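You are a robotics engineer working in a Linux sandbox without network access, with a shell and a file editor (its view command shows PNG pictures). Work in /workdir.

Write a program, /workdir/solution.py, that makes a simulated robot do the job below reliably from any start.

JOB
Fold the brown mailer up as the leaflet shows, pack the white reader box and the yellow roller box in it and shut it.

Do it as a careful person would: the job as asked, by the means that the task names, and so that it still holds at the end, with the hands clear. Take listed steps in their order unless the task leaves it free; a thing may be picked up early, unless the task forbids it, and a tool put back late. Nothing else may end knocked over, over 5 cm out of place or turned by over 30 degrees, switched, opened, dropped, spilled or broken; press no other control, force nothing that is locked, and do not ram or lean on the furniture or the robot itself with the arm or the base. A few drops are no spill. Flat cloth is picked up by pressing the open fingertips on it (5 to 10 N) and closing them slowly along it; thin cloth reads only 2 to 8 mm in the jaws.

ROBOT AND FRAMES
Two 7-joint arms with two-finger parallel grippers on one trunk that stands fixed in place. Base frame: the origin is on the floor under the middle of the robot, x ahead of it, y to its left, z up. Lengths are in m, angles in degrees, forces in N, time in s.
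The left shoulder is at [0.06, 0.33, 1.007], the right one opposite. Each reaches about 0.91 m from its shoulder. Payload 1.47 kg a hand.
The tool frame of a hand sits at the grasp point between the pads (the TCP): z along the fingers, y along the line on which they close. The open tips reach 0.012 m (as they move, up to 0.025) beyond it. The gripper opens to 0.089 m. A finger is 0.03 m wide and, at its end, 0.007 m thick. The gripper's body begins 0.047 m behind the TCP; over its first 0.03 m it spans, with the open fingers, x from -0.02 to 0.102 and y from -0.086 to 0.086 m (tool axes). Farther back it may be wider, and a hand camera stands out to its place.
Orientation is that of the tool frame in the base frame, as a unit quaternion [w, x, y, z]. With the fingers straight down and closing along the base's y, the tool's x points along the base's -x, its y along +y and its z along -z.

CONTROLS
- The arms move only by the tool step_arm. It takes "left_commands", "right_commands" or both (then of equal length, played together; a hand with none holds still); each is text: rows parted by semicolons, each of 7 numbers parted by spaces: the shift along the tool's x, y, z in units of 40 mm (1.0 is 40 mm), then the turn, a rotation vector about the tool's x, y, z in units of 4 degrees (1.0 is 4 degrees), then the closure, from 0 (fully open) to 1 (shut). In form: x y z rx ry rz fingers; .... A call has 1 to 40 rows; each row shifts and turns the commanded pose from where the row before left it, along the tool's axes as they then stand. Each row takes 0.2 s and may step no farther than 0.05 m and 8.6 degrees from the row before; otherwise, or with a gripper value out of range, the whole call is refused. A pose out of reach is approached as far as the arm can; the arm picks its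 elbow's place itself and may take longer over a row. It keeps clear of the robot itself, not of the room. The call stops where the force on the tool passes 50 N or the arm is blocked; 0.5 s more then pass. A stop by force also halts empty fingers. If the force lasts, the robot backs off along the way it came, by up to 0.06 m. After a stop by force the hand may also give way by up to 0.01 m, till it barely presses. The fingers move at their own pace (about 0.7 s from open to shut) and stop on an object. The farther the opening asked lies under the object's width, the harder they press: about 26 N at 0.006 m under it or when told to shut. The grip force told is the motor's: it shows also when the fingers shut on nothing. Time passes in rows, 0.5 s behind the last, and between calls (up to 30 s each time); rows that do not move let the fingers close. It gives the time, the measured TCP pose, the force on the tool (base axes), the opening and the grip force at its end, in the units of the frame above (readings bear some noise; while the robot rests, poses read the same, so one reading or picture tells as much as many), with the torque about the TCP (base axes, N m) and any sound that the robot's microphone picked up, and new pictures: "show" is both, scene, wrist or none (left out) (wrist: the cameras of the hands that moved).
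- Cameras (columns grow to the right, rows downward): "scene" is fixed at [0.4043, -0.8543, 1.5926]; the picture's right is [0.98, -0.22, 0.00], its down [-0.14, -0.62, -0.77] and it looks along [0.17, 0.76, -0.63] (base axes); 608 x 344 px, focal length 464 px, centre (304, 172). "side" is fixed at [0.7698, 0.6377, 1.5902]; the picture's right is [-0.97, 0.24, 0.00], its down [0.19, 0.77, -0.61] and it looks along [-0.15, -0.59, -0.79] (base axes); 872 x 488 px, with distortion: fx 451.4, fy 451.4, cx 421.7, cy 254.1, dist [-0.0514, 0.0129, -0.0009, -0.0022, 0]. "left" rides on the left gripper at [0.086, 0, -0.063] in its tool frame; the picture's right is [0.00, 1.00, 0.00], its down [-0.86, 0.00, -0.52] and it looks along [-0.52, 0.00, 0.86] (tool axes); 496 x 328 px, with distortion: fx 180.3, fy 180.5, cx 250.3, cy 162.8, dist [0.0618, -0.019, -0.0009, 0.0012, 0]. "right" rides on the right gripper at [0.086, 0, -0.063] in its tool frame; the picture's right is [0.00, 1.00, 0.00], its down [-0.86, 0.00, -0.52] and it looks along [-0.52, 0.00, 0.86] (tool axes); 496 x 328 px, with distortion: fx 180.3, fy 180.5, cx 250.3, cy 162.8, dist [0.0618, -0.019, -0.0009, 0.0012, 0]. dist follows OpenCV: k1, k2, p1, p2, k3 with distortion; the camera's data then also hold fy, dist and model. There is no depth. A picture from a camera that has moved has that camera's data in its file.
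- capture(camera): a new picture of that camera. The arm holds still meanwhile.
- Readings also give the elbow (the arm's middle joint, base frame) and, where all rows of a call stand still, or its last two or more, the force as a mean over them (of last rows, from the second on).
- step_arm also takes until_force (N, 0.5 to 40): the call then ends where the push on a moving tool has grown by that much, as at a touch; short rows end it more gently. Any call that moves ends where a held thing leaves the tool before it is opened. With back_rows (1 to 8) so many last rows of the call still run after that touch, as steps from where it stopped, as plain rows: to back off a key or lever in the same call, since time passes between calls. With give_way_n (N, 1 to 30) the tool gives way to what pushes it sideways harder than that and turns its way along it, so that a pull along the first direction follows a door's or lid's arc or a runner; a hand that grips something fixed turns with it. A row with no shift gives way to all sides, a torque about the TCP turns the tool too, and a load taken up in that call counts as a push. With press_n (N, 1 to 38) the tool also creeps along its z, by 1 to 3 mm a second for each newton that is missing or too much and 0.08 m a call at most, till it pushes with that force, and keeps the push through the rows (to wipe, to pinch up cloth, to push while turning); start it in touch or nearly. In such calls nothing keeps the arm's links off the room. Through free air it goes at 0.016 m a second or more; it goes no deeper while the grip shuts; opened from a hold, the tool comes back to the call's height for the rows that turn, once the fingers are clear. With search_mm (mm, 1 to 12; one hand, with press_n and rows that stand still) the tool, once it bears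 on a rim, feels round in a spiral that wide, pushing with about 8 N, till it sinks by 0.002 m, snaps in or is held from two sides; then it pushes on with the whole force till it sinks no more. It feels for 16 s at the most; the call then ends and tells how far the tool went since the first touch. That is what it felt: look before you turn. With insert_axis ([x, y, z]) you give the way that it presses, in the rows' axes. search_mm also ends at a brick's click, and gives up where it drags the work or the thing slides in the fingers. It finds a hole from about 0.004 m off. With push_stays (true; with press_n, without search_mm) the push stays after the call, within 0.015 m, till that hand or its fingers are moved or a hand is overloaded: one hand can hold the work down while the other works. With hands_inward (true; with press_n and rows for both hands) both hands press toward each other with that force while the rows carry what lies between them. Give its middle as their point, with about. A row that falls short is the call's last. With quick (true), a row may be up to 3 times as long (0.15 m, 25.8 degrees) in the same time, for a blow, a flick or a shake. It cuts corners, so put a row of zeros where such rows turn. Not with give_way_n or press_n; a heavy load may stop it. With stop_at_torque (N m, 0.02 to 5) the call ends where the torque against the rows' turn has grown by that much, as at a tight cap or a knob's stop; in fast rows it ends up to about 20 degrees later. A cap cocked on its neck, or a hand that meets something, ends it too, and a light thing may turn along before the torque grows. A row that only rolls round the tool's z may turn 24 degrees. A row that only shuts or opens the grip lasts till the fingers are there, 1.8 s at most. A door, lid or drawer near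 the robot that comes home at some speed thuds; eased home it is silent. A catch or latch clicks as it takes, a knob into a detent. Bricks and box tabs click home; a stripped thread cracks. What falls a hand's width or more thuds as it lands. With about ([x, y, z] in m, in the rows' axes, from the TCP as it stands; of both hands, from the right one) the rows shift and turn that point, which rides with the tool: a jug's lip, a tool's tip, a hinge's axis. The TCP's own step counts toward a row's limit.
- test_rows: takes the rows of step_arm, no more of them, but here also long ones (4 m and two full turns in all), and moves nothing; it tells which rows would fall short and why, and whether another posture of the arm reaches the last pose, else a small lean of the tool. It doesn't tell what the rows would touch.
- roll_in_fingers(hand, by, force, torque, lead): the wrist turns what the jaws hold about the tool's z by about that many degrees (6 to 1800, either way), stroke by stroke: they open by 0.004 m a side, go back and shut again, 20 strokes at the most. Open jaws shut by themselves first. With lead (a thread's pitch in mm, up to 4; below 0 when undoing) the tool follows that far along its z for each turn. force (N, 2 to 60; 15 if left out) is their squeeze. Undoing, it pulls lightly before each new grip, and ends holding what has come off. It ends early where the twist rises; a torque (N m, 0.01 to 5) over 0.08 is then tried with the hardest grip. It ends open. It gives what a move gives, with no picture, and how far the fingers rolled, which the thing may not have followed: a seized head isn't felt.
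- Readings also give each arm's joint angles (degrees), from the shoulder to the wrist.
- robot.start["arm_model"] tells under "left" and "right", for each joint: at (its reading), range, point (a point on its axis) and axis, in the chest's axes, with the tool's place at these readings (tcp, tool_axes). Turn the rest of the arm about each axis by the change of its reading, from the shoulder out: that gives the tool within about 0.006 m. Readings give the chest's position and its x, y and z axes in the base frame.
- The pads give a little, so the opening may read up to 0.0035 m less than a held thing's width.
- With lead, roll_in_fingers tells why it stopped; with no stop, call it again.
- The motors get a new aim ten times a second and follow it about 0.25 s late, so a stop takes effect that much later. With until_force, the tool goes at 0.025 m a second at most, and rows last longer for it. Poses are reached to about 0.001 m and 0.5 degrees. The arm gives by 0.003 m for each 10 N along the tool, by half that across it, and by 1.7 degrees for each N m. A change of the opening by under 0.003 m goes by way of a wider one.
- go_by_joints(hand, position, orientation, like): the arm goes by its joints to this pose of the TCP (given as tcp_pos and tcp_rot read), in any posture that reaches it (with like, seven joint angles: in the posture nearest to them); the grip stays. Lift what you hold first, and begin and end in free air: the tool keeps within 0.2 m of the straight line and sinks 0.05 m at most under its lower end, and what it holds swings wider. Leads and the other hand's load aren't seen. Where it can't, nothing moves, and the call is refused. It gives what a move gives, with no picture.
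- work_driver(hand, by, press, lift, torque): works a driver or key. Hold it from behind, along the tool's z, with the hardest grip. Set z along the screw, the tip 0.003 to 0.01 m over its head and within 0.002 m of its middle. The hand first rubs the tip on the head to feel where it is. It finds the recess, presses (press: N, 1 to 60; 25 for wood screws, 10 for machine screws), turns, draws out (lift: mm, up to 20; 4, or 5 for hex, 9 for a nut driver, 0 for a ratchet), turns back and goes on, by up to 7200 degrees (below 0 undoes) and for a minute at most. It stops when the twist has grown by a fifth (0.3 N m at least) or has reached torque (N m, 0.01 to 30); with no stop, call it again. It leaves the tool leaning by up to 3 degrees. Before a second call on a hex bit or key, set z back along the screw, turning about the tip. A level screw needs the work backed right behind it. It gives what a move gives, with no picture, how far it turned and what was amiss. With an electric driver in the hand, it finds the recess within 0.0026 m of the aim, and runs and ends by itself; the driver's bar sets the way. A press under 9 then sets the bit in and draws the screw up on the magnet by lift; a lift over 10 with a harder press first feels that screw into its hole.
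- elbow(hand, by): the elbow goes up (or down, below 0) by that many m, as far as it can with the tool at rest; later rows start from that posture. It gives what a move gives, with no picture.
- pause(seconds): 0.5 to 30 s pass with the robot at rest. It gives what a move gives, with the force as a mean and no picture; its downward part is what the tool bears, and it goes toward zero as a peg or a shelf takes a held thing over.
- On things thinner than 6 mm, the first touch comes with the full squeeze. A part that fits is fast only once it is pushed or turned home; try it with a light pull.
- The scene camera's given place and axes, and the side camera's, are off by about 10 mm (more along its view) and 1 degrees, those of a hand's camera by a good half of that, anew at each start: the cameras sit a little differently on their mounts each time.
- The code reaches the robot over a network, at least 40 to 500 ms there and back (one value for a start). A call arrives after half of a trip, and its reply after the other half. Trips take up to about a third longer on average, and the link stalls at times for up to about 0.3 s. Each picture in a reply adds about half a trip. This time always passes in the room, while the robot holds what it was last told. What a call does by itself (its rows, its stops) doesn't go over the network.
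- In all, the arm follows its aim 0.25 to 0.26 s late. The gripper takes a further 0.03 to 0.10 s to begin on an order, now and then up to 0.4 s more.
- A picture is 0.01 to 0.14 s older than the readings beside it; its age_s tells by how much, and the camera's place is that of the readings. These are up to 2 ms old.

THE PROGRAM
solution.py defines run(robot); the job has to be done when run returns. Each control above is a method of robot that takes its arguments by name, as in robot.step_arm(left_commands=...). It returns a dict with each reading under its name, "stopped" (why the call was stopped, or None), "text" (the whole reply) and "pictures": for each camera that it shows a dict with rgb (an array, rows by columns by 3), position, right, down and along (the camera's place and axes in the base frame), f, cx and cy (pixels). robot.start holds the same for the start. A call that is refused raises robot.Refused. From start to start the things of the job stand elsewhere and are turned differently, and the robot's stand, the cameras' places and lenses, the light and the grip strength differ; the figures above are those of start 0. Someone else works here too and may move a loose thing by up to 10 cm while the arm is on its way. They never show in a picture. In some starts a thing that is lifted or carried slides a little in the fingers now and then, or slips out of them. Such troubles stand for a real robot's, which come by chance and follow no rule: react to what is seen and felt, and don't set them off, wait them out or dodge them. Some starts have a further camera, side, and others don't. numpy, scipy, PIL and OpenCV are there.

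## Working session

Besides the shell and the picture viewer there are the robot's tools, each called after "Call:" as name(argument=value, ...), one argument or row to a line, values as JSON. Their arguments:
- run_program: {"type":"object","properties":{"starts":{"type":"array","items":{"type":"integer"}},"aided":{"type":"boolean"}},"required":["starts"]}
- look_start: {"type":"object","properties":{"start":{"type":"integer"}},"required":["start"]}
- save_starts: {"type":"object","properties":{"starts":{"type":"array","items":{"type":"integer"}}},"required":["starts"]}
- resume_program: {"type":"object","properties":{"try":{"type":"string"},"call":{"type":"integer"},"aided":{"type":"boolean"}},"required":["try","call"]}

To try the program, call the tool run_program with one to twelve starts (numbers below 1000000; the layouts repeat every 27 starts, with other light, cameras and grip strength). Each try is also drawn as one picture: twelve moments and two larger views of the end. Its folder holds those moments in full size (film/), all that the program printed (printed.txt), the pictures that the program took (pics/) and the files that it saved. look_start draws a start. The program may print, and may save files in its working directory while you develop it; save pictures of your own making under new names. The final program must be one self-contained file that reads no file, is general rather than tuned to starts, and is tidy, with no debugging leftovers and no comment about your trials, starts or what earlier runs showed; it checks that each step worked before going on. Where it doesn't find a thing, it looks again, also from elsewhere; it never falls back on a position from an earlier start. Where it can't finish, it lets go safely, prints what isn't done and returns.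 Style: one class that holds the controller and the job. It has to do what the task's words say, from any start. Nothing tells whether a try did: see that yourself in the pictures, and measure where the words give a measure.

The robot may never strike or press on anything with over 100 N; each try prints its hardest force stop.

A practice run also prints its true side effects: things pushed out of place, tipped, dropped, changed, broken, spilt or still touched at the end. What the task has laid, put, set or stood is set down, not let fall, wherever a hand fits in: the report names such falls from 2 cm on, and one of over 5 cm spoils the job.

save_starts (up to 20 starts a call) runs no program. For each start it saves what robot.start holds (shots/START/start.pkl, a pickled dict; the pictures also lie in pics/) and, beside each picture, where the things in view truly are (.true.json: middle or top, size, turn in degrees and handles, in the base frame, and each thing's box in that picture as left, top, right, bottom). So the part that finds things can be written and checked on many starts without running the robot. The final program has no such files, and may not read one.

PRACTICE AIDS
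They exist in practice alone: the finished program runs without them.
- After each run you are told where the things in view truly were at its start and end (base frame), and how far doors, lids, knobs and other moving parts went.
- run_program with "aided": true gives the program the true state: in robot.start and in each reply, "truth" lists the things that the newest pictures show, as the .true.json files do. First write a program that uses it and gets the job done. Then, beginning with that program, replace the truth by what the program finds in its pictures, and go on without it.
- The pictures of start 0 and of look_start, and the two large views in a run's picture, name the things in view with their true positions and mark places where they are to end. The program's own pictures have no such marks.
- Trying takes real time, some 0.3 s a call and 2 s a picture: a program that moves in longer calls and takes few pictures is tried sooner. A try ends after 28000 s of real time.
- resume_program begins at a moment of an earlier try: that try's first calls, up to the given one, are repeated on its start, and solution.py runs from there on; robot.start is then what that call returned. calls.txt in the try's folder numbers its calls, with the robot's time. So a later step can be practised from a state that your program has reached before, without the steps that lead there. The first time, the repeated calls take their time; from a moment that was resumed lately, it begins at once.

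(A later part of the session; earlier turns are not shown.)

Call:
run_program(
  starts=[1000,1001,1002,1004,1005,1007,1008,1019,1024,1016],
  aided=true,
)

```text
start 1000: the program ran to its end; ended at 666 s after 355 calls; force stops 0; side effects: none; picture: runs/067_start1000/film.png
truly, at the start (base frame, m): brown mailer middle [0.382, -0.059, 0.741], turned -111.0 degrees; white reader box middle [0.61, -0.215, 0.752], turned 88.0 degrees; brown mailer inside top [0.385, -0.061, 0.743], turned -111.0 degrees; yellow roller box middle [0.493, 0.211, 0.749], turned 64.0 degrees; spare printer module middle [0.341, 0.176, 0.756], turned -90.0 degrees; brown mailer left inner wall middle [0.453, 0.123, 0.741], turned to -0.0 degrees (shut 90.0, open 0.0); brown mailer left wall top middle [0.441, 0.092, 0.741], turned to -0.0 degrees (shut 90.0, open 0.0); brown mailer right back ear middle [0.418, -0.202, 0.741], turned to 0.0 degrees (shut 90.0, open 0.0); brown mailer right wall top middle [0.322, -0.211, 0.741], turned to -0.0 degrees (shut 90.0, open 0.0); brown mailer right outer wall middle [0.335, -0.179, 0.741], turned to 0.0 degrees (shut 90.0, open 0.0); brown mailer left outer wall middle [0.429, 0.061, 0.741], turned to -0.0 degrees (shut 90.0, open 0.0); brown mailer left front ear middle [0.346, 0.084, 0.741], turned to -0.0 degrees (shut 90.0, open 0.0); brown mailer right inner wall middle [0.31, -0.242, 0.741], turned to -0.0 degrees (shut 90.0, open 0.0); brown mailer right lid wing middle [0.503, -0.224, 0.741], turned to 0.0 degrees (shut 90.0, open 0.0); red keypad box middle [0.33, 0.313, 0.749], turned -130.0 degrees; blue battery middle [0.537, -0.319, 0.749], turned -129.0 degrees
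truly, at the end (base frame, m): brown mailer middle [0.405, -0.041, 0.741], turned -93.0 degrees; white reader box middle [0.407, -0.072, 0.752], turned -3.0 degrees; brown mailer inside top [0.409, -0.041, 0.743], turned -93.0 degrees; yellow roller box middle [0.41, -0.018, 0.752], turned -3.0 degrees; brown mailer right wall top middle [0.399, -0.136, 0.803], turned to 82.4 degrees (shut 90.0, open 0.0); brown mailer left wall top middle [0.411, 0.054, 0.803], turned to 82.7 degrees (shut 90.0, open 0.0); spare printer module middle [0.323, 0.176, 0.756], turned -91.0 degrees; brown mailer right outer wall middle [0.399, -0.14, 0.772], turned to 89.6 degrees (shut 90.0, open 0.0); brown mailer right lid wing middle [0.401, -0.128, 0.778], turned to 89.0 degrees (shut 90.0, open 0.0); brown mailer right inner wall middle [0.4, -0.132, 0.773], turned to 96.9 degrees (shut 90.0, open 0.0); brown mailer right front ear middle [0.368, -0.134, 0.771], turned to 89.5 degrees (shut 90.0, open 0.0); brown mailer left front ear middle [0.379, 0.056, 0.771], turned to 89.5 degrees (shut 90.0, open 0.0); brown mailer left outer wall middle [0.411, 0.057, 0.772], turned to 89.6 degrees (shut 90.0, open 0.0); brown mailer left lid wing middle [0.411, 0.046, 0.778], turned to 89.0 degrees (shut 90.0, open 0.0); brown mailer left inner wall middle [0.411, 0.05, 0.773], turned to 96.6 degrees (shut 90.0, open 0.0); brown mailer right back ear middle [0.43, -0.138, 0.77], turned to 89.5 degrees (shut 90.0, open 0.0)
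truly, parts that move: brown mailer left inner wall turns from 90 (shut) to 0 (open) degrees: -0 at the start, -0.2 to 109.2 on the way, 96.6 at the end; brown mailer left wall top turns from 90 (shut) to 0 (open) degrees: -0 at the start, -0.4 to 98.9 on the way, 82.7 at the end; brown mailer right back ear turns from 90 (shut) to 0 (open) degrees: 0 at the start, -4.8 to 150 on the way, 89.5 at the end; brown mailer right wall top turns from 90 (shut) to 0 (open) degrees: -0 at the start, -0 to 99.1 on the way, 82.4 at the end; brown mailer right outer wall turns from 90 (shut) to 0 (open) degrees: 0 at the start, 0 to 90.9 on the way, 89.6 at the end; brown mailer left outer wall turns from 90 (shut) to 0 (open) degrees: -0 at the start, -0.2 to 90.6 on the way, 89.6 at the end; brown mailer left front ear turns from 90 (shut) to 0 (open) degrees: -0 at the start, -16 to 144.1 on the way, 89.5 at the end; brown mailer right inner wall turns from 90 (shut) to 0 (open) degrees: -0 at the start, -0 to 109.7 on the way, 96.9 at the end
The mailer is folded, packed and shut.

start 1001: the program ran to its end; ended at 599 s after 333 calls; force stops 0; side effects: none; picture: runs/067_start1001/film.png
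truly, at the start (base frame, m): brown mailer middle [0.509, -0.014, 0.741], turned -93.0 degrees; white reader box middle [0.779, -0.224, 0.749], turned 12.0 degrees; brown mailer inside top [0.513, -0.014, 0.743], turned -93.0 degrees; yellow roller box middle [0.747, 0.332, 0.749], turned -137.0 degrees; blue battery middle [0.606, -0.264, 0.749], turned -107.0 degrees; brown mailer right inner wall middle [0.5, -0.21, 0.741], turned to 0.0 degrees (shut 90.0, open 0.0); brown mailer right back ear middle [0.589, -0.137, 0.741], turned to 0.0 degrees (shut 90.0, open 0.0); brown mailer right wall top middle [0.501, -0.176, 0.741], turned to 0.0 degrees (shut 90.0, open 0.0); green display box middle [0.485, -0.333, 0.749], turned -99.0 degrees; brown mailer right outer wall middle [0.503, -0.142, 0.741], turned to -0.0 degrees (shut 90.0, open 0.0); brown mailer right lid wing middle [0.677, -0.131, 0.741], turned to 0.0 degrees (shut 90.0, open 0.0); brown mailer right front ear middle [0.418, -0.129, 0.741], turned to -0.0 degrees (shut 90.0, open 0.0); brown mailer back wall middle [0.596, -0.018, 0.741], turned to -0.0 degrees (shut 90.0, open 0.0); brown mailer lid middle [0.682, -0.022, 0.741], turned to -0.0 degrees (shut 90.0, open 0.0); brown mailer tuck flap middle [0.763, -0.026, 0.741], turned to -0.0 degrees (shut 90.0, open 0.0); brown mailer front wall middle [0.423, -0.009, 0.741], turned to 0.0 degrees (shut 90.0, open 0.0)
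truly, at the end (base frame, m): brown mailer middle [0.483, -0.016, 0.741], turned -94.0 degrees; white reader box middle [0.481, -0.047, 0.752], turned -4.0 degrees; brown mailer inside top [0.487, -0.016, 0.743], turned -94.0 degrees; yellow roller box middle [0.487, 0.007, 0.752], turned 177.0 degrees; brown mailer right wall top middle [0.477, -0.111, 0.803], turned to 82.6 degrees (shut 90.0, open 0.0); brown mailer left wall top middle [0.489, 0.079, 0.803], turned to 81.4 degrees (shut 90.0, open 0.0); brown mailer right outer wall middle [0.476, -0.114, 0.772], turned to 89.6 degrees (shut 90.0, open 0.0); brown mailer right lid wing middle [0.478, -0.103, 0.778], turned to 89.0 degrees (shut 90.0, open 0.0); brown mailer right inner wall middle [0.477, -0.107, 0.773], turned to 96.7 degrees (shut 90.0, open 0.0); brown mailer right front ear middle [0.445, -0.109, 0.771], turned to 89.5 degrees (shut 90.0, open 0.0); brown mailer left front ear middle [0.457, 0.081, 0.771], turned to 89.5 degrees (shut 90.0, open 0.0); brown mailer left outer wall middle [0.489, 0.083, 0.772], turned to 89.6 degrees (shut 90.0, open 0.0); brown mailer left lid wing middle [0.489, 0.071, 0.778], turned to 89.0 degrees (shut 90.0, open 0.0); brown mailer left inner wall middle [0.489, 0.076, 0.774], turned to 97.9 degrees (shut 90.0, open 0.0); brown mailer right back ear middle [0.507, -0.113, 0.77], turned to 89.5 degrees (shut 90.0, open 0.0); brown mailer left back ear middle [0.52, 0.077, 0.77], turned to 89.5 degrees (shut 90.0, open 0.0)
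truly, parts that move: brown mailer right inner wall turns from 90 (shut) to 0 (open) degrees: 0 at the start, 0 to 109.4 on the way, 96.7 at the end; brown mailer right back ear turns from 90 (shut) to 0 (open) degrees: 0 at the start, -5 to 146 on the way, 89.5 at the end; brown mailer right wall top turns from 90 (shut) to 0 (open) degrees: 0 at the start, 0 to 99.1 on the way, 82.6 at the end; brown mailer right outer wall turns from 90 (shut) to 0 (open) degrees: -0 at the start, -0 to 90.8 on the way, 89.6 at the end; brown mailer right lid wing turns from 90 (shut) to 0 (open) degrees: 0 at the start, -14.9 to 158 on the way, 89 at the end; brown mailer right front ear turns from 90 (shut) to 0 (open) degrees: -0 at the start, -14 to 147.3 on the way, 89.5 at the end; brown mailer back wall turns from 90 (shut) to 0 (open) degrees: -0 at the start, -0 to 139.7 on the way, 91.2 at the end; brown mailer lid turns from 90 (shut) to 0 (open) degrees: -0 at the start, -4.4 to 91.2 on the way, 91.1 at the end
The mailer is folded, packed and shut.

start 1002: the program ran to its end; ended at 599 s after 334 calls; force stops 0; side effects: none; picture: runs/067_start1002/film.png
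truly, at the start (base frame, m): brown mailer middle [0.461, -0.008, 0.741], turned -109.0 degrees; white reader box middle [0.656, -0.273, 0.749], turned 163.0 degrees; brown mailer inside top [0.465, -0.009, 0.743], turned -109.0 degrees; yellow roller box middle [0.631, 0.191, 0.749], turned 133.0 degrees; blue battery middle [0.527, -0.248, 0.749], turned -92.0 degrees; green display box middle [0.559, -0.332, 0.749], turned -79.0 degrees; brown mailer right back ear middle [0.502, -0.149, 0.741], turned to 0.0 degrees (shut 90.0, open 0.0); brown mailer right inner wall middle [0.396, -0.193, 0.741], turned to 0.0 degrees (shut 90.0, open 0.0); brown mailer right lid wing middle [0.588, -0.168, 0.741], turned to 0.0 degrees (shut 90.0, open 0.0); brown mailer right wall top middle [0.407, -0.162, 0.741], turned to 0.0 degrees (shut 90.0, open 0.0); brown mailer right outer wall middle [0.418, -0.13, 0.741], turned to -0.0 degrees (shut 90.0, open 0.0); brown mailer left inner wall middle [0.526, 0.177, 0.741], turned to 0.0 degrees (shut 90.0, open 0.0); brown mailer left wall top middle [0.515, 0.146, 0.741], turned to 0.0 degrees (shut 90.0, open 0.0); brown mailer left front ear middle [0.42, 0.134, 0.741], turned to -0.0 degrees (shut 90.0, open 0.0); brown mailer left outer wall middle [0.503, 0.114, 0.741], turned to -0.0 degrees (shut 90.0, open 0.0); red keypad box middle [0.452, 0.357, 0.749], turned -69.0 degrees
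truly, at the end (base frame, m): brown mailer middle [0.442, -0.002, 0.741], turned -92.0 degrees; white reader box middle [0.442, -0.031, 0.752], turned 179.0 degrees; brown mailer inside top [0.446, -0.002, 0.743], turned -92.0 degrees; yellow roller box middle [0.443, 0.022, 0.752], turned 179.0 degrees; brown mailer right wall top middle [0.44, -0.097, 0.803], turned to 82.2 degrees (shut 90.0, open 0.0); brown mailer left wall top middle [0.445, 0.093, 0.803], turned to 81.9 degrees (shut 90.0, open 0.0); brown mailer right outer wall middle [0.439, -0.1, 0.772], turned to 89.6 degrees (shut 90.0, open 0.0); brown mailer right lid wing middle [0.44, -0.089, 0.778], turned to 89.0 degrees (shut 90.0, open 0.0); brown mailer right front ear middle [0.408, -0.096, 0.771], turned to 89.5 degrees (shut 90.0, open 0.0); brown mailer right inner wall middle [0.44, -0.093, 0.773], turned to 97.0 degrees (shut 90.0, open 0.0); brown mailer left outer wall middle [0.445, 0.096, 0.772], turned to 89.6 degrees (shut 90.0, open 0.0); brown mailer left front ear middle [0.413, 0.094, 0.771], turned to 89.5 degrees (shut 90.0, open 0.0); brown mailer left lid wing middle [0.445, 0.085, 0.778], turned to 89.0 degrees (shut 90.0, open 0.0); brown mailer left inner wall middle [0.445, 0.089, 0.773], turned to 97.3 degrees (shut 90.0, open 0.0); brown mailer right back ear middle [0.47, -0.098, 0.77], turned to 89.5 degrees (shut 90.0, open 0.0); brown mailer left back ear middle [0.476, 0.092, 0.77], turned to 89.5 degrees (shut 90.0, open 0.0)
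truly, parts that move: brown mailer right back ear turns from 90 (shut) to 0 (open) degrees: 0 at the start, -4.2 to 146.8 on the way, 89.5 at the end; brown mailer right inner wall turns from 90 (shut) to 0 (open) degrees: 0 at the start, 0 to 109.7 on the way, 97 at the end; brown mailer right lid wing turns from 90 (shut) to 0 (open) degrees: 0 at the start, -17.7 to 159.3 on the way, 89 at the end; brown mailer right wall top turns from 90 (shut) to 0 (open) degrees: 0 at the start, -0.1 to 98.9 on the way, 82.2 at the end; brown mailer right outer wall turns from 90 (shut) to 0 (open) degrees: -0 at the start, -0 to 90.7 on the way, 89.6 at the end; brown mailer left inner wall turns from 90 (shut) to 0 (open) degrees: 0 at the start, 0 to 110.4 on the way, 97.3 at the end; brown mailer left wall top turns from 90 (shut) to 0 (open) degrees: 0 at the start, -0.1 to 99.2 on the way, 81.9 at the end; brown mailer left front ear turns from 90 (shut) to 0 (open) degrees: -0 at the start, -18.8 to 145.9 on the way, 89.5 at the end
The mailer is folded, packed and shut.

start 1004: the program ran to its end; ended at 772 s after 386 calls; force stops 0; side effects: none; picture: runs/067_start1004/film.png
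truly, at the start (base frame, m): brown mailer middle [0.505, 0.07, 0.742], turned 132.0 degrees; white reader box middle [0.675, -0.211, 0.749], turned -83.0 degrees; brown mailer inside top [0.502, 0.068, 0.743], turned 132.0 degrees; yellow roller box middle [0.659, 0.252, 0.749], turned 127.0 degrees; brown mailer right wall top middle [0.396, 0.192, 0.742], turned to -0.0 degrees (shut 90.0, open 0.0); brown mailer right outer wall middle [0.419, 0.167, 0.742], turned to -0.0 degrees (shut 90.0, open 0.0); brown mailer right inner wall middle [0.374, 0.217, 0.742], turned to -0.0 degrees (shut 90.0, open 0.0); brown mailer right front ear middle [0.489, 0.217, 0.742], turned to -0.0 degrees (shut 90.0, open 0.0); brown mailer right back ear middle [0.361, 0.103, 0.742], turned to -0.0 degrees (shut 90.0, open 0.0); red keypad box middle [0.399, 0.324, 0.749], turned -106.0 degrees; brown mailer left lid wing middle [0.448, -0.127, 0.742], turned to -0.0 degrees (shut 90.0, open 0.0); green display box middle [0.48, -0.214, 0.749], turned -115.0 degrees; brown mailer left back ear middle [0.52, -0.076, 0.742], turned to -0.0 degrees (shut 90.0, open 0.0); brown mailer front wall middle [0.569, 0.128, 0.742], turned to -0.0 degrees (shut 90.0, open 0.0); brown mailer lid middle [0.376, -0.044, 0.742], turned to 0.0 degrees (shut 90.0, open 0.0); brown mailer tuck flap middle [0.315, -0.099, 0.741], turned to 0.0 degrees (shut 90.0, open 0.0)
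truly, at the end (base frame, m): brown mailer middle [0.466, 0.077, 0.741], turned -101.0 degrees; white reader box middle [0.462, 0.048, 0.752], turned -10.0 degrees; brown mailer inside top [0.47, 0.076, 0.743], turned -101.0 degrees; yellow roller box middle [0.474, 0.101, 0.752], turned 169.0 degrees; brown mailer right wall top middle [0.448, -0.017, 0.803], turned to 82.9 degrees (shut 90.0, open 0.0); brown mailer left wall top middle [0.483, 0.17, 0.803], turned to 81.4 degrees (shut 90.0, open 0.0); brown mailer right outer wall middle [0.447, -0.02, 0.772], turned to 89.6 degrees (shut 90.0, open 0.0); brown mailer right lid wing middle [0.45, -0.009, 0.778], turned to 89.0 degrees (shut 90.0, open 0.0); brown mailer right inner wall middle [0.449, -0.013, 0.773], turned to 96.4 degrees (shut 90.0, open 0.0); brown mailer right back ear middle [0.478, -0.023, 0.77], turned to 89.5 degrees (shut 90.0, open 0.0); brown mailer left front ear middle [0.452, 0.176, 0.771], turned to 89.5 degrees (shut 90.0, open 0.0); brown mailer right front ear middle [0.416, -0.011, 0.771], turned to 89.5 degrees (shut 90.0, open 0.0); brown mailer left outer wall middle [0.484, 0.173, 0.772], turned to 89.6 degrees (shut 90.0, open 0.0); brown mailer left lid wing middle [0.482, 0.162, 0.778], turned to 89.0 degrees (shut 90.0, open 0.0); brown mailer left inner wall middle [0.483, 0.166, 0.774], turned to 97.9 degrees (shut 90.0, open 0.0); red keypad box middle [0.398, 0.325, 0.749], turned -108.0 degrees
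truly, parts that move: brown mailer right wall top turns from 90 (shut) to 0 (open) degrees: -0 at the start, -0 to 98.7 on the way, 82.9 at the end; brown mailer right outer wall turns from 90 (shut) to 0 (open) degrees: -0 at the start, -0 to 90.4 on the way, 89.6 at the end; brown mailer right inner wall turns from 90 (shut) to 0 (open) degrees: -0 at the start, -0 to 109.4 on the way, 96.4 at the end; brown mailer right front ear turns from 90 (shut) to 0 (open) degrees: -0 at the start, -15.7 to 144.3 on the way, 89.5 at the end; brown mailer right back ear turns from 90 (shut) to 0 (open) degrees: -0 at the start, -3.9 to 147.7 on the way, 89.5 at the end; brown mailer left lid wing turns from 90 (shut) to 0 (open) degrees: -0 at the start, -0 to 158.1 on the way, 89 at the end; brown mailer left back ear turns from 90 (shut) to 0 (open) degrees: -0 at the start, -4 to 147 on the way, 89.5 at the end; brown mailer front wall turns from 90 (shut) to 0 (open) degrees: -0 at the start, -0 to 142.8 on the way, 89.1 at the end
Trying to place the blank: the arm cannot reach far enough
While letting go: the arm cannot reach far enough
The mailer is folded, packed and shut.

start 1005: the program ran to its end; ended at 702 s after 336 calls; force stops 0; side effects: none; picture: runs/067_start1005/film.png
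truly, at the start (base frame, m): brown mailer middle [0.41, 0.093, 0.741], turned -71.0 degrees; white reader box middle [0.678, -0.098, 0.749], turned -18.0 degrees; brown mailer inside top [0.414, 0.095, 0.743], turned -71.0 degrees; yellow roller box middle [0.63, 0.405, 0.749], turned -56.0 degrees; spare printer module middle [0.53, 0.42, 0.756], turned -56.0 degrees; red keypad box middle [0.426, 0.408, 0.749], turned -116.0 degrees; brown mailer left lid wing middle [0.539, 0.253, 0.741], turned to 0.0 degrees (shut 90.0, open 0.0); brown mailer left back ear middle [0.453, 0.234, 0.741], turned to 0.0 degrees (shut 90.0, open 0.0); cover sheet middle [0.51, 0.67, 0.776], turned 0.0 degrees; brown mailer left inner wall middle [0.347, 0.279, 0.741], turned to 0.0 degrees (shut 90.0, open 0.0); sheet rest middle [0.51, 0.67, 0.757], turned 0.0 degrees; brown mailer left wall top middle [0.358, 0.248, 0.741], turned to 0.0 degrees (shut 90.0, open 0.0); brown mailer left outer wall middle [0.369, 0.216, 0.741], turned to -0.0 degrees (shut 90.0, open 0.0); brown mailer lid middle [0.573, 0.149, 0.741], turned to -0.0 degrees (shut 90.0, open 0.0); brown mailer tuck flap middle [0.651, 0.175, 0.741], turned to -0.0 degrees (shut 90.0, open 0.0); brown mailer back wall middle [0.493, 0.121, 0.741], turned to -0.0 degrees (shut 90.0, open 0.0)
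truly, at the end (base frame, m): brown mailer middle [0.429, 0.071, 0.741], turned -92.0 degrees; white reader box middle [0.431, 0.042, 0.752], turned -3.0 degrees; brown mailer inside top [0.433, 0.071, 0.743], turned -92.0 degrees; yellow roller box middle [0.431, 0.095, 0.752], turned -3.0 degrees; brown mailer right wall top middle [0.426, -0.024, 0.803], turned to 82.6 degrees (shut 90.0, open 0.0); brown mailer left wall top middle [0.433, 0.166, 0.803], turned to 82.0 degrees (shut 90.0, open 0.0); brown mailer right outer wall middle [0.426, -0.028, 0.772], turned to 89.6 degrees (shut 90.0, open 0.0); brown mailer right lid wing middle [0.427, -0.016, 0.778], turned to 89.0 degrees (shut 90.0, open 0.0); brown mailer right front ear middle [0.394, -0.023, 0.771], turned to 89.5 degrees (shut 90.0, open 0.0); brown mailer right inner wall middle [0.426, -0.02, 0.773], turned to 96.6 degrees (shut 90.0, open 0.0); brown mailer left front ear middle [0.401, 0.167, 0.771], turned to 89.5 degrees (shut 90.0, open 0.0); brown mailer left outer wall middle [0.433, 0.169, 0.772], turned to 89.6 degrees (shut 90.0, open 0.0); brown mailer left lid wing middle [0.433, 0.158, 0.778], turned to 89.0 degrees (shut 90.0, open 0.0); brown mailer left inner wall middle [0.433, 0.162, 0.773], turned to 97.3 degrees (shut 90.0, open 0.0); brown mailer right back ear middle [0.457, -0.025, 0.77], turned to 89.5 degrees (shut 90.0, open 0.0); brown mailer left back ear middle [0.464, 0.165, 0.77], turned to 89.5 degrees (shut 90.0, open 0.0)
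truly, parts that move: brown mailer left lid wing turns from 90 (shut) to 0 (open) degrees: 0 at the start, 0 to 156.6 on the way, 89 at the end; brown mailer left back ear turns from 90 (shut) to 0 (open) degrees: 0 at the start, -4.9 to 146.5 on the way, 89.5 at the end; brown mailer left inner wall turns from 90 (shut) to 0 (open) degrees: 0 at the start, 0 to 109.4 on the way, 97.3 at the end; brown mailer left wall top turns from 90 (shut) to 0 (open) degrees: 0 at the start, -0.2 to 99.1 on the way, 82 at the end; brown mailer left outer wall turns from 90 (shut) to 0 (open) degrees: -0 at the start, -0.3 to 90.6 on the way, 89.6 at the end; brown mailer lid turns from 90 (shut) to 0 (open) degrees: -0 at the start, -4.7 to 91.2 on the way, 91.1 at the end; brown mailer tuck flap turns from 90 (shut) to 0 (open) degrees: -0 at the start, -1.9 to 116.8 on the way, 88.5 at the end; brown mailer back wall turns from 90 (shut) to 0 (open) degrees: -0 at the start, -0.1 to 139.6 on the way, 91.3 at the end
The mailer is folded, packed and shut.

start 1007: the program ran to its end; ended at 790 s after 352 calls; force stops 1, the hardest at 50 N; side effects: none; picture: runs/067_start1007/film.png
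truly, at the start (base frame, m): brown mailer middle [0.346, -0.018, 0.741], turned -106.0 degrees; white reader box middle [0.62, -0.309, 0.749], turned -151.0 degrees; brown mailer inside top [0.349, -0.019, 0.743], turned -106.0 degrees; yellow roller box middle [0.616, 0.249, 0.749], turned 117.0 degrees; blue battery middle [0.515, -0.232, 0.749], turned -92.0 degrees; spare printer module middle [0.439, 0.268, 0.756], turned -81.0 degrees; brown mailer left inner wall middle [0.4, 0.171, 0.741], turned to 0.0 degrees (shut 90.0, open 0.0); brown mailer right lid wing middle [0.482, -0.171, 0.741], turned to 0.0 degrees (shut 90.0, open 0.0); brown mailer left back ear middle [0.461, 0.074, 0.741], turned to 0.0 degrees (shut 90.0, open 0.0); brown mailer left wall top middle [0.39, 0.139, 0.741], turned to 0.0 degrees (shut 90.0, open 0.0); brown mailer left lid wing middle [0.542, 0.04, 0.741], turned to 0.0 degrees (shut 90.0, open 0.0); brown mailer left outer wall middle [0.381, 0.106, 0.741], turned to -0.0 degrees (shut 90.0, open 0.0); brown mailer tuck flap middle [0.59, -0.088, 0.741], turned to -0.0 degrees (shut 90.0, open 0.0); brown mailer lid middle [0.511, -0.065, 0.741], turned to -0.0 degrees (shut 90.0, open 0.0); brown mailer right back ear middle [0.395, -0.157, 0.741], turned to 0.0 degrees (shut 90.0, open 0.0); green display box middle [0.356, -0.305, 0.749], turned -52.0 degrees
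truly, at the end (base frame, m): brown mailer middle [0.388, -0.01, 0.741], turned -91.0 degrees; white reader box middle [0.388, -0.041, 0.752], turned 178.0 degrees; brown mailer inside top [0.392, -0.01, 0.743], turned -91.0 degrees; yellow roller box middle [0.387, 0.014, 0.752], turned 178.0 degrees; brown mailer right wall top middle [0.386, -0.105, 0.803], turned to 82.8 degrees (shut 90.0, open 0.0); brown mailer left wall top middle [0.391, 0.085, 0.803], turned to 82.4 degrees (shut 90.0, open 0.0); brown mailer right outer wall middle [0.386, -0.109, 0.772], turned to 89.6 degrees (shut 90.0, open 0.0); brown mailer right lid wing middle [0.387, -0.098, 0.778], turned to 89.0 degrees (shut 90.0, open 0.0); brown mailer right front ear middle [0.353, -0.105, 0.771], turned to 89.5 degrees (shut 90.0, open 0.0); brown mailer right inner wall middle [0.386, -0.102, 0.773], turned to 96.5 degrees (shut 90.0, open 0.0); brown mailer left front ear middle [0.358, 0.086, 0.771], turned to 89.5 degrees (shut 90.0, open 0.0); brown mailer left outer wall middle [0.391, 0.088, 0.772], turned to 89.6 degrees (shut 90.0, open 0.0); brown mailer left lid wing middle [0.391, 0.077, 0.778], turned to 89.0 degrees (shut 90.0, open 0.0); brown mailer left inner wall middle [0.391, 0.081, 0.773], turned to 96.8 degrees (shut 90.0, open 0.0); brown mailer right back ear middle [0.417, -0.106, 0.77], turned to 89.5 degrees (shut 90.0, open 0.0); brown mailer left back ear middle [0.421, 0.084, 0.77], turned to 89.5 degrees (shut 90.0, open 0.0)
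truly, parts that move: brown mailer left inner wall turns from 90 (shut) to 0 (open) degrees: 0 at the start, 0 to 109.3 on the way, 96.8 at the end; brown mailer right lid wing turns from 90 (shut) to 0 (open) degrees: 0 at the start, -16.1 to 156.1 on the way, 89 at the end; brown mailer left back ear turns from 90 (shut) to 0 (open) degrees: 0 at the start, -4.7 to 147.7 on the way, 89.5 at the end; brown mailer left wall top turns from 90 (shut) to 0 (open) degrees: 0 at the start, -0.2 to 99.2 on the way, 82.4 at the end; brown mailer left lid wing turns from 90 (shut) to 0 (open) degrees: 0 at the start, 0 to 155.1 on the way, 89 at the end; brown mailer left outer wall turns from 90 (shut) to 0 (open) degrees: -0 at the start, -0.5 to 91.2 on the way, 89.6 at the end; brown mailer tuck flap turns from 90 (shut) to 0 (open) degrees: -0 at the start, -0.7 to 117.8 on the way, 88.5 at the end; brown mailer lid turns from 90 (shut) to 0 (open) degrees: -0 at the start, -4.8 to 91.2 on the way, 91.1 at the end
Trying to fold up the front wall: the arm was stopped: stopped in row 2 (left hand): the force on the tool passed its limit at 50 N (the readings are from after the stop); the commanded pose is now the measured one
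The mailer is folded, packed and shut.

start 1008: the program ran to its end; ended at 658 s after 360 calls; force stops 0; side effects: none; picture: runs/067_start1008/film.png
truly, at the start (base frame, m): brown mailer middle [0.462, -0.068, 0.741], turned -61.0 degrees; white reader box middle [0.686, -0.3, 0.749], turned 10.0 degrees; brown mailer inside top [0.466, -0.066, 0.743], turned -61.0 degrees; yellow roller box middle [0.681, 0.27, 0.749], turned 75.0 degrees; brown mailer right inner wall middle [0.557, -0.24, 0.741], turned to 0.0 degrees (shut 90.0, open 0.0); brown mailer right wall top middle [0.541, -0.211, 0.741], turned to 0.0 degrees (shut 90.0, open 0.0); blue battery middle [0.529, -0.416, 0.749], turned -113.0 degrees; green display box middle [0.454, -0.321, 0.749], turned -90.0 degrees; brown mailer right outer wall middle [0.525, -0.181, 0.741], turned to -0.0 degrees (shut 90.0, open 0.0); red keypad box middle [0.494, 0.186, 0.749], turned -80.0 degrees; brown mailer right back ear middle [0.595, -0.132, 0.741], turned to 0.0 degrees (shut 90.0, open 0.0); brown mailer left inner wall middle [0.368, 0.103, 0.741], turned to 0.0 degrees (shut 90.0, open 0.0); brown mailer right front ear middle [0.445, -0.215, 0.741], turned to -0.0 degrees (shut 90.0, open 0.0); brown mailer left back ear middle [0.48, 0.078, 0.741], turned to 0.0 degrees (shut 90.0, open 0.0); brown mailer left wall top middle [0.384, 0.074, 0.741], turned to 0.0 degrees (shut 90.0, open 0.0); brown mailer left outer wall middle [0.4, 0.045, 0.741], turned to -0.0 degrees (shut 90.0, open 0.0)
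truly, at the end (base frame, m): brown mailer middle [0.403, -0.04, 0.741], turned -87.0 degrees; white reader box middle [0.407, -0.067, 0.752], turned -177.0 degrees; brown mailer inside top [0.407, -0.04, 0.743], turned -87.0 degrees; yellow roller box middle [0.403, -0.014, 0.752], turned 3.0 degrees; brown mailer right wall top middle [0.407, -0.135, 0.803], turned to 81.9 degrees (shut 90.0, open 0.0); brown mailer left wall top middle [0.398, 0.055, 0.803], turned to 81.2 degrees (shut 90.0, open 0.0); brown mailer right front ear middle [0.375, -0.137, 0.771], turned to 89.5 degrees (shut 90.0, open 0.0); brown mailer right outer wall middle [0.407, -0.139, 0.772], turned to 89.6 degrees (shut 90.0, open 0.0); brown mailer right lid wing middle [0.407, -0.128, 0.778], turned to 89.0 degrees (shut 90.0, open 0.0); brown mailer right inner wall middle [0.407, -0.132, 0.773], turned to 97.4 degrees (shut 90.0, open 0.0); brown mailer left outer wall middle [0.398, 0.058, 0.772], turned to 89.6 degrees (shut 90.0, open 0.0); brown mailer left lid wing middle [0.399, 0.047, 0.778], turned to 89.0 degrees (shut 90.0, open 0.0); brown mailer left inner wall middle [0.399, 0.051, 0.774], turned to 98.1 degrees (shut 90.0, open 0.0); brown mailer left front ear middle [0.366, 0.053, 0.771], turned to 89.5 degrees (shut 90.0, open 0.0); brown mailer right back ear middle [0.438, -0.134, 0.77], turned to 89.5 degrees (shut 90.0, open 0.0); brown mailer left back ear middle [0.429, 0.056, 0.77], turned to 89.5 degrees (shut 90.0, open 0.0)
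truly, parts that move: brown mailer right inner wall turns from 90 (shut) to 0 (open) degrees: 0 at the start, 0 to 110.1 on the way, 97.4 at the end; brown mailer right wall top turns from 90 (shut) to 0 (open) degrees: 0 at the start, 0 to 99.1 on the way, 81.9 at the end; brown mailer right outer wall turns from 90 (shut) to 0 (open) degrees: -0 at the start, -0 to 90.6 on the way, 89.6 at the end; brown mailer right back ear turns from 90 (shut) to 0 (open) degrees: 0 at the start, -4.5 to 148.6 on the way, 89.5 at the end; brown mailer left inner wall turns from 90 (shut) to 0 (open) degrees: 0 at the start, 0 to 109.9 on the way, 98.1 at the end; brown mailer right front ear turns from 90 (shut) to 0 (open) degrees: -0 at the start, -17.2 to 147.6 on the way, 89.5 at the end; brown mailer left back ear turns from 90 (shut) to 0 (open) degrees: 0 at the start, -4.6 to 148.6 on the way, 89.5 at the end; brown mailer left wall top turns from 90 (shut) to 0 (open) degrees: 0 at the start, -0.2 to 98.9 on the way, 81.2 at the end
The mailer is folded, packed and shut.

start 1019: the program ran to its end; ended at 675 s after 330 calls; force stops 0; side effects: none; picture: runs/067_start1019/film.png
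truly, at the start (base frame, m): brown mailer middle [0.485, -0.08, 0.742], turned -26.0 degrees; white reader box middle [0.587, -0.321, 0.749], turned 26.0 degrees; brown mailer inside top [0.487, -0.077, 0.743], turned -26.0 degrees; yellow roller box middle [0.63, 0.359, 0.749], turned -174.0 degrees; blue battery middle [0.483, -0.271, 0.749], turned -122.0 degrees; brown mailer left lid wing middle [0.463, 0.123, 0.742], turned to -0.0 degrees (shut 90.0, open 0.0); brown mailer left back ear middle [0.415, 0.05, 0.742], turned to -0.0 degrees (shut 90.0, open 0.0); brown mailer right front ear middle [0.555, -0.21, 0.742], turned to -0.0 degrees (shut 90.0, open 0.0); brown mailer front wall middle [0.447, -0.158, 0.742], turned to -0.0 degrees (shut 90.0, open 0.0); green display box middle [0.364, -0.255, 0.749], turned -103.0 degrees; brown mailer lid middle [0.561, 0.074, 0.742], turned to -0.0 degrees (shut 90.0, open 0.0); brown mailer back wall middle [0.524, -0.002, 0.742], turned to 0.0 degrees (shut 90.0, open 0.0); brown mailer tuck flap middle [0.597, 0.148, 0.741], turned to 0.0 degrees (shut 90.0, open 0.0); brown mailer left outer wall middle [0.369, -0.023, 0.742], turned to 0.0 degrees (shut 90.0, open 0.0); spare printer module middle [0.521, 0.285, 0.756], turned -96.0 degrees; brown mailer left wall top middle [0.339, -0.008, 0.742], turned to -0.0 degrees (shut 90.0, open 0.0)
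truly, at the end (base frame, m): brown mailer middle [0.4, 0.014, 0.741], turned -89.0 degrees; brown mailer inside top [0.404, 0.014, 0.743], turned -89.0 degrees; yellow roller box middle [0.402, 0.04, 0.752], turned 2.0 degrees; brown mailer right wall top middle [0.402, -0.081, 0.803], turned to 82.2 degrees (shut 90.0, open 0.0); brown mailer left wall top middle [0.398, 0.109, 0.803], turned to 82.8 degrees (shut 90.0, open 0.0); brown mailer right outer wall middle [0.402, -0.085, 0.772], turned to 89.6 degrees (shut 90.0, open 0.0); brown mailer right front ear middle [0.37, -0.082, 0.771], turned to 89.5 degrees (shut 90.0, open 0.0); brown mailer right lid wing middle [0.402, -0.074, 0.778], turned to 89.0 degrees (shut 90.0, open 0.0); brown mailer right inner wall middle [0.402, -0.078, 0.773], turned to 97.0 degrees (shut 90.0, open 0.0); brown mailer left outer wall middle [0.398, 0.112, 0.772], turned to 89.6 degrees (shut 90.0, open 0.0); brown mailer left lid wing middle [0.399, 0.101, 0.778], turned to 89.0 degrees (shut 90.0, open 0.0); brown mailer left front ear middle [0.366, 0.108, 0.771], turned to 89.5 degrees (shut 90.0, open 0.0); brown mailer left inner wall middle [0.398, 0.105, 0.773], turned to 96.5 degrees (shut 90.0, open 0.0); green display box middle [0.364, -0.255, 0.749], turned -103.0 degrees; brown mailer right back ear middle [0.433, -0.081, 0.77], turned to 89.5 degrees (shut 90.0, open 0.0); brown mailer left back ear middle [0.429, 0.109, 0.77], turned to 89.5 degrees (shut 90.0, open 0.0)
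truly, parts that move: brown mailer left lid wing turns from 90 (shut) to 0 (open) degrees: -0 at the start, -0 to 155.5 on the way, 89 at the end; brown mailer left back ear turns from 90 (shut) to 0 (open) degrees: -0 at the start, -5.1 to 148.3 on the way, 89.5 at the end; brown mailer right front ear turns from 90 (shut) to 0 (open) degrees: -0 at the start, -17.4 to 148.2 on the way, 89.5 at the end; brown mailer front wall turns from 90 (shut) to 0 (open) degrees: -0 at the start, -0 to 143.8 on the way, 89.1 at the end; brown mailer lid turns from 90 (shut) to 0 (open) degrees: -0 at the start, -4.5 to 91.2 on the way, 91.1 at the end; brown mailer back wall turns from 90 (shut) to 0 (open) degrees: 0 at the start, -0.1 to 139.8 on the way, 91.2 at the end; brown mailer tuck flap turns from 90 (shut) to 0 (open) degrees: 0 at the start, -1.4 to 114.1 on the way, 88.4 at the end; brown mailer left outer wall turns from 90 (shut) to 0 (open) degrees: 0 at the start, -0.2 to 90.6 on the way, 89.6 at the end
The mailer is folded, packed and shut.

start 1024: the program ran to its end; ended at 587 s after 322 calls; force stops 0; side effects: none; picture: runs/067_start1024/film.png
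truly, at the start (base frame, m): brown mailer middle [0.459, 0.057, 0.741], turned -91.0 degrees; white reader box middle [0.629, -0.264, 0.749], turned 149.0 degrees; brown mailer inside top [0.463, 0.057, 0.743], turned -91.0 degrees; yellow roller box middle [0.692, 0.27, 0.749], turned 108.0 degrees; brown mailer left outer wall middle [0.461, 0.186, 0.741], turned to -0.0 degrees (shut 90.0, open 0.0); brown mailer left front ear middle [0.375, 0.178, 0.741], turned to -0.0 degrees (shut 90.0, open 0.0); brown mailer left wall top middle [0.461, 0.22, 0.741], turned to 0.0 degrees (shut 90.0, open 0.0); brown mailer left inner wall middle [0.461, 0.253, 0.741], turned to 0.0 degrees (shut 90.0, open 0.0); brown mailer left back ear middle [0.546, 0.176, 0.741], turned to 0.0 degrees (shut 90.0, open 0.0); brown mailer front wall middle [0.373, 0.058, 0.741], turned to 0.0 degrees (shut 90.0, open 0.0); red keypad box middle [0.508, 0.344, 0.749], turned -99.0 degrees; brown mailer back wall middle [0.547, 0.056, 0.741], turned to -0.0 degrees (shut 90.0, open 0.0); spare printer module middle [0.607, 0.294, 0.756], turned -68.0 degrees; brown mailer left lid wing middle [0.633, 0.165, 0.741], turned to 0.0 degrees (shut 90.0, open 0.0); brown mailer lid middle [0.632, 0.055, 0.741], turned to -0.0 degrees (shut 90.0, open 0.0); brown mailer right front ear middle [0.373, -0.062, 0.741], turned to -0.0 degrees (shut 90.0, open 0.0)
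truly, at the end (base frame, m): brown mailer middle [0.459, 0.061, 0.741], turned -92.0 degrees; white reader box middle [0.458, 0.035, 0.752], turned 177.0 degrees; brown mailer inside top [0.463, 0.061, 0.743], turned -92.0 degrees; yellow roller box middle [0.466, 0.089, 0.752], turned 177.0 degrees; brown mailer right wall top middle [0.455, -0.034, 0.803], turned to 82.2 degrees (shut 90.0, open 0.0); brown mailer left wall top middle [0.462, 0.157, 0.803], turned to 82.0 degrees (shut 90.0, open 0.0); brown mailer right outer wall middle [0.454, -0.037, 0.772], turned to 89.6 degrees (shut 90.0, open 0.0); brown mailer right lid wing middle [0.455, -0.026, 0.778], turned to 89.0 degrees (shut 90.0, open 0.0); brown mailer right front ear middle [0.423, -0.032, 0.771], turned to 89.5 degrees (shut 90.0, open 0.0); brown mailer right inner wall middle [0.455, -0.03, 0.773], turned to 97.0 degrees (shut 90.0, open 0.0); brown mailer left front ear middle [0.431, 0.158, 0.771], turned to 89.5 degrees (shut 90.0, open 0.0); brown mailer left outer wall middle [0.463, 0.16, 0.772], turned to 89.6 degrees (shut 90.0, open 0.0); brown mailer left lid wing middle [0.463, 0.149, 0.778], turned to 89.0 degrees (shut 90.0, open 0.0); brown mailer left inner wall middle [0.462, 0.153, 0.773], turned to 97.3 degrees (shut 90.0, open 0.0); brown mailer right back ear middle [0.485, -0.035, 0.77], turned to 89.5 degrees (shut 90.0, open 0.0); brown mailer left back ear middle [0.493, 0.155, 0.77], turned to 89.5 degrees (shut 90.0, open 0.0)
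truly, parts that move: brown mailer left outer wall turns from 90 (shut) to 0 (open) degrees: -0 at the start, -0 to 90.6 on the way, 89.6 at the end; brown mailer left front ear turns from 90 (shut) to 0 (open) degrees: -0 at the start, -13.8 to 146.4 on the way, 89.5 at the end; brown mailer left wall top turns from 90 (shut) to 0 (open) degrees: 0 at the start, -0.1 to 99 on the way, 82 at the end; brown mailer left inner wall turns from 90 (shut) to 0 (open) degrees: 0 at the start, 0 to 110.2 on the way, 97.3 at the end; brown mailer left back ear turns from 90 (shut) to 0 (open) degrees: 0 at the start, -4.8 to 149.9 on the way, 89.5 at the end; brown mailer front wall turns from 90 (shut) to 0 (open) degrees: 0 at the start, 0 to 142.5 on the way, 89.1 at the end; brown mailer back wall turns from 90 (shut) to 0 (open) degrees: -0 at the start, -0.1 to 139.6 on the way, 91.2 at the end; brown mailer left lid wing turns from 90 (shut) to 0 (open) degrees: 0 at the start, 0 to 156.7 on the way, 89 at the end
The mailer is folded, packed and shut.

start 1016: the program ran to its end; ended at 679 s after 352 calls; force stops 0; side effects: none; picture: runs/067_start1016/film.png
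truly, at the start (base frame, m): brown mailer middle [0.538, 0.066, 0.741], turned -116.0 degrees; white reader box middle [0.76, -0.212, 0.749], turned 151.0 degrees; brown mailer inside top [0.541, 0.064, 0.743], turned -116.0 degrees; yellow roller box middle [0.84, 0.272, 0.749], turned -24.0 degrees; spare printer module middle [0.601, 0.367, 0.756], turned -69.0 degrees; red keypad box middle [0.472, 0.351, 0.749], turned -114.0 degrees; brown mailer left inner wall middle [0.622, 0.243, 0.741], turned to 0.0 degrees (shut 90.0, open 0.0); brown mailer left front ear middle [0.512, 0.211, 0.741], turned to -0.0 degrees (shut 90.0, open 0.0); brown mailer left wall top middle [0.608, 0.213, 0.741], turned to 0.0 degrees (shut 90.0, open 0.0); brown mailer left outer wall middle [0.593, 0.182, 0.741], turned to -0.0 degrees (shut 90.0, open 0.0); brown mailer left back ear middle [0.667, 0.137, 0.741], turned to 0.0 degrees (shut 90.0, open 0.0); cover sheet middle [0.61, 0.62, 0.776], turned 0.0 degrees; brown mailer front wall middle [0.459, 0.103, 0.741], turned to 0.0 degrees (shut 90.0, open 0.0); sheet rest middle [0.61, 0.62, 0.757], turned 0.0 degrees; brown mailer left lid wing middle [0.741, 0.09, 0.741], turned to 0.0 degrees (shut 90.0, open 0.0); brown mailer back wall middle [0.616, 0.028, 0.741], turned to -0.0 degrees (shut 90.0, open 0.0)
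truly, at the end (base frame, m): brown mailer middle [0.504, 0.059, 0.741], turned -101.0 degrees; white reader box middle [0.501, 0.032, 0.752], turned 168.0 degrees; brown mailer inside top [0.508, 0.058, 0.743], turned -101.0 degrees; yellow roller box middle [0.514, 0.087, 0.752], turned -12.0 degrees; brown mailer right wall top middle [0.486, -0.035, 0.803], turned to 82.9 degrees (shut 90.0, open 0.0); brown mailer left wall top middle [0.523, 0.152, 0.803], turned to 81.8 degrees (shut 90.0, open 0.0); brown mailer right outer wall middle [0.485, -0.038, 0.772], turned to 89.6 degrees (shut 90.0, open 0.0); brown mailer left front ear middle [0.491, 0.158, 0.771], turned to 89.5 degrees (shut 90.0, open 0.0); brown mailer right lid wing middle [0.488, -0.027, 0.778], turned to 89.0 degrees (shut 90.0, open 0.0); brown mailer right inner wall middle [0.486, -0.031, 0.773], turned to 96.4 degrees (shut 90.0, open 0.0); brown mailer right back ear middle [0.516, -0.04, 0.77], turned to 89.5 degrees (shut 90.0, open 0.0); brown mailer left outer wall middle [0.523, 0.156, 0.772], turned to 89.6 degrees (shut 90.0, open 0.0); brown mailer left lid wing middle [0.522, 0.144, 0.778], turned to 89.0 degrees (shut 90.0, open 0.0); brown mailer right front ear middle [0.454, -0.028, 0.771], turned to 89.5 degrees (shut 90.0, open 0.0); brown mailer left inner wall middle [0.522, 0.149, 0.773], turned to 97.4 degrees (shut 90.0, open 0.0); green display box middle [0.51, -0.227, 0.749], turned -97.0 degrees
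truly, parts that move: brown mailer left inner wall turns from 90 (shut) to 0 (open) degrees: 0 at the start, 0 to 109.6 on the way, 97.4 at the end; brown mailer left front ear turns from 90 (shut) to 0 (open) degrees: -0 at the start, -13.2 to 148.3 on the way, 89.5 at the end; brown mailer left wall top turns from 90 (shut) to 0 (open) degrees: 0 at the start, -0.2 to 98.9 on the way, 81.8 at the end; brown mailer left outer wall turns from 90 (shut) to 0 (open) degrees: -0 at the start, -1.6 to 90.6 on the way, 89.6 at the end; brown mailer left back ear turns from 90 (shut) to 0 (open) degrees: 0 at the start, -4.7 to 147.4 on the way, 89.5 at the end; brown mailer front wall turns from 90 (shut) to 0 (open) degrees: 0 at the start, 0 to 142.2 on the way, 89.1 at the end; brown mailer left lid wing turns from 90 (shut) to 0 (open) degrees: 0 at the start, 0 to 155.5 on the way, 89 at the end; brown mailer back wall turns from 90 (shut) to 0 (open) degrees: -0 at the start, -0.1 to 139.6 on the way, 91.3 at the end
Trying to fold up the front wall: the front wall stands at only 0 degrees
The mailer is folded, packed and shut.
```

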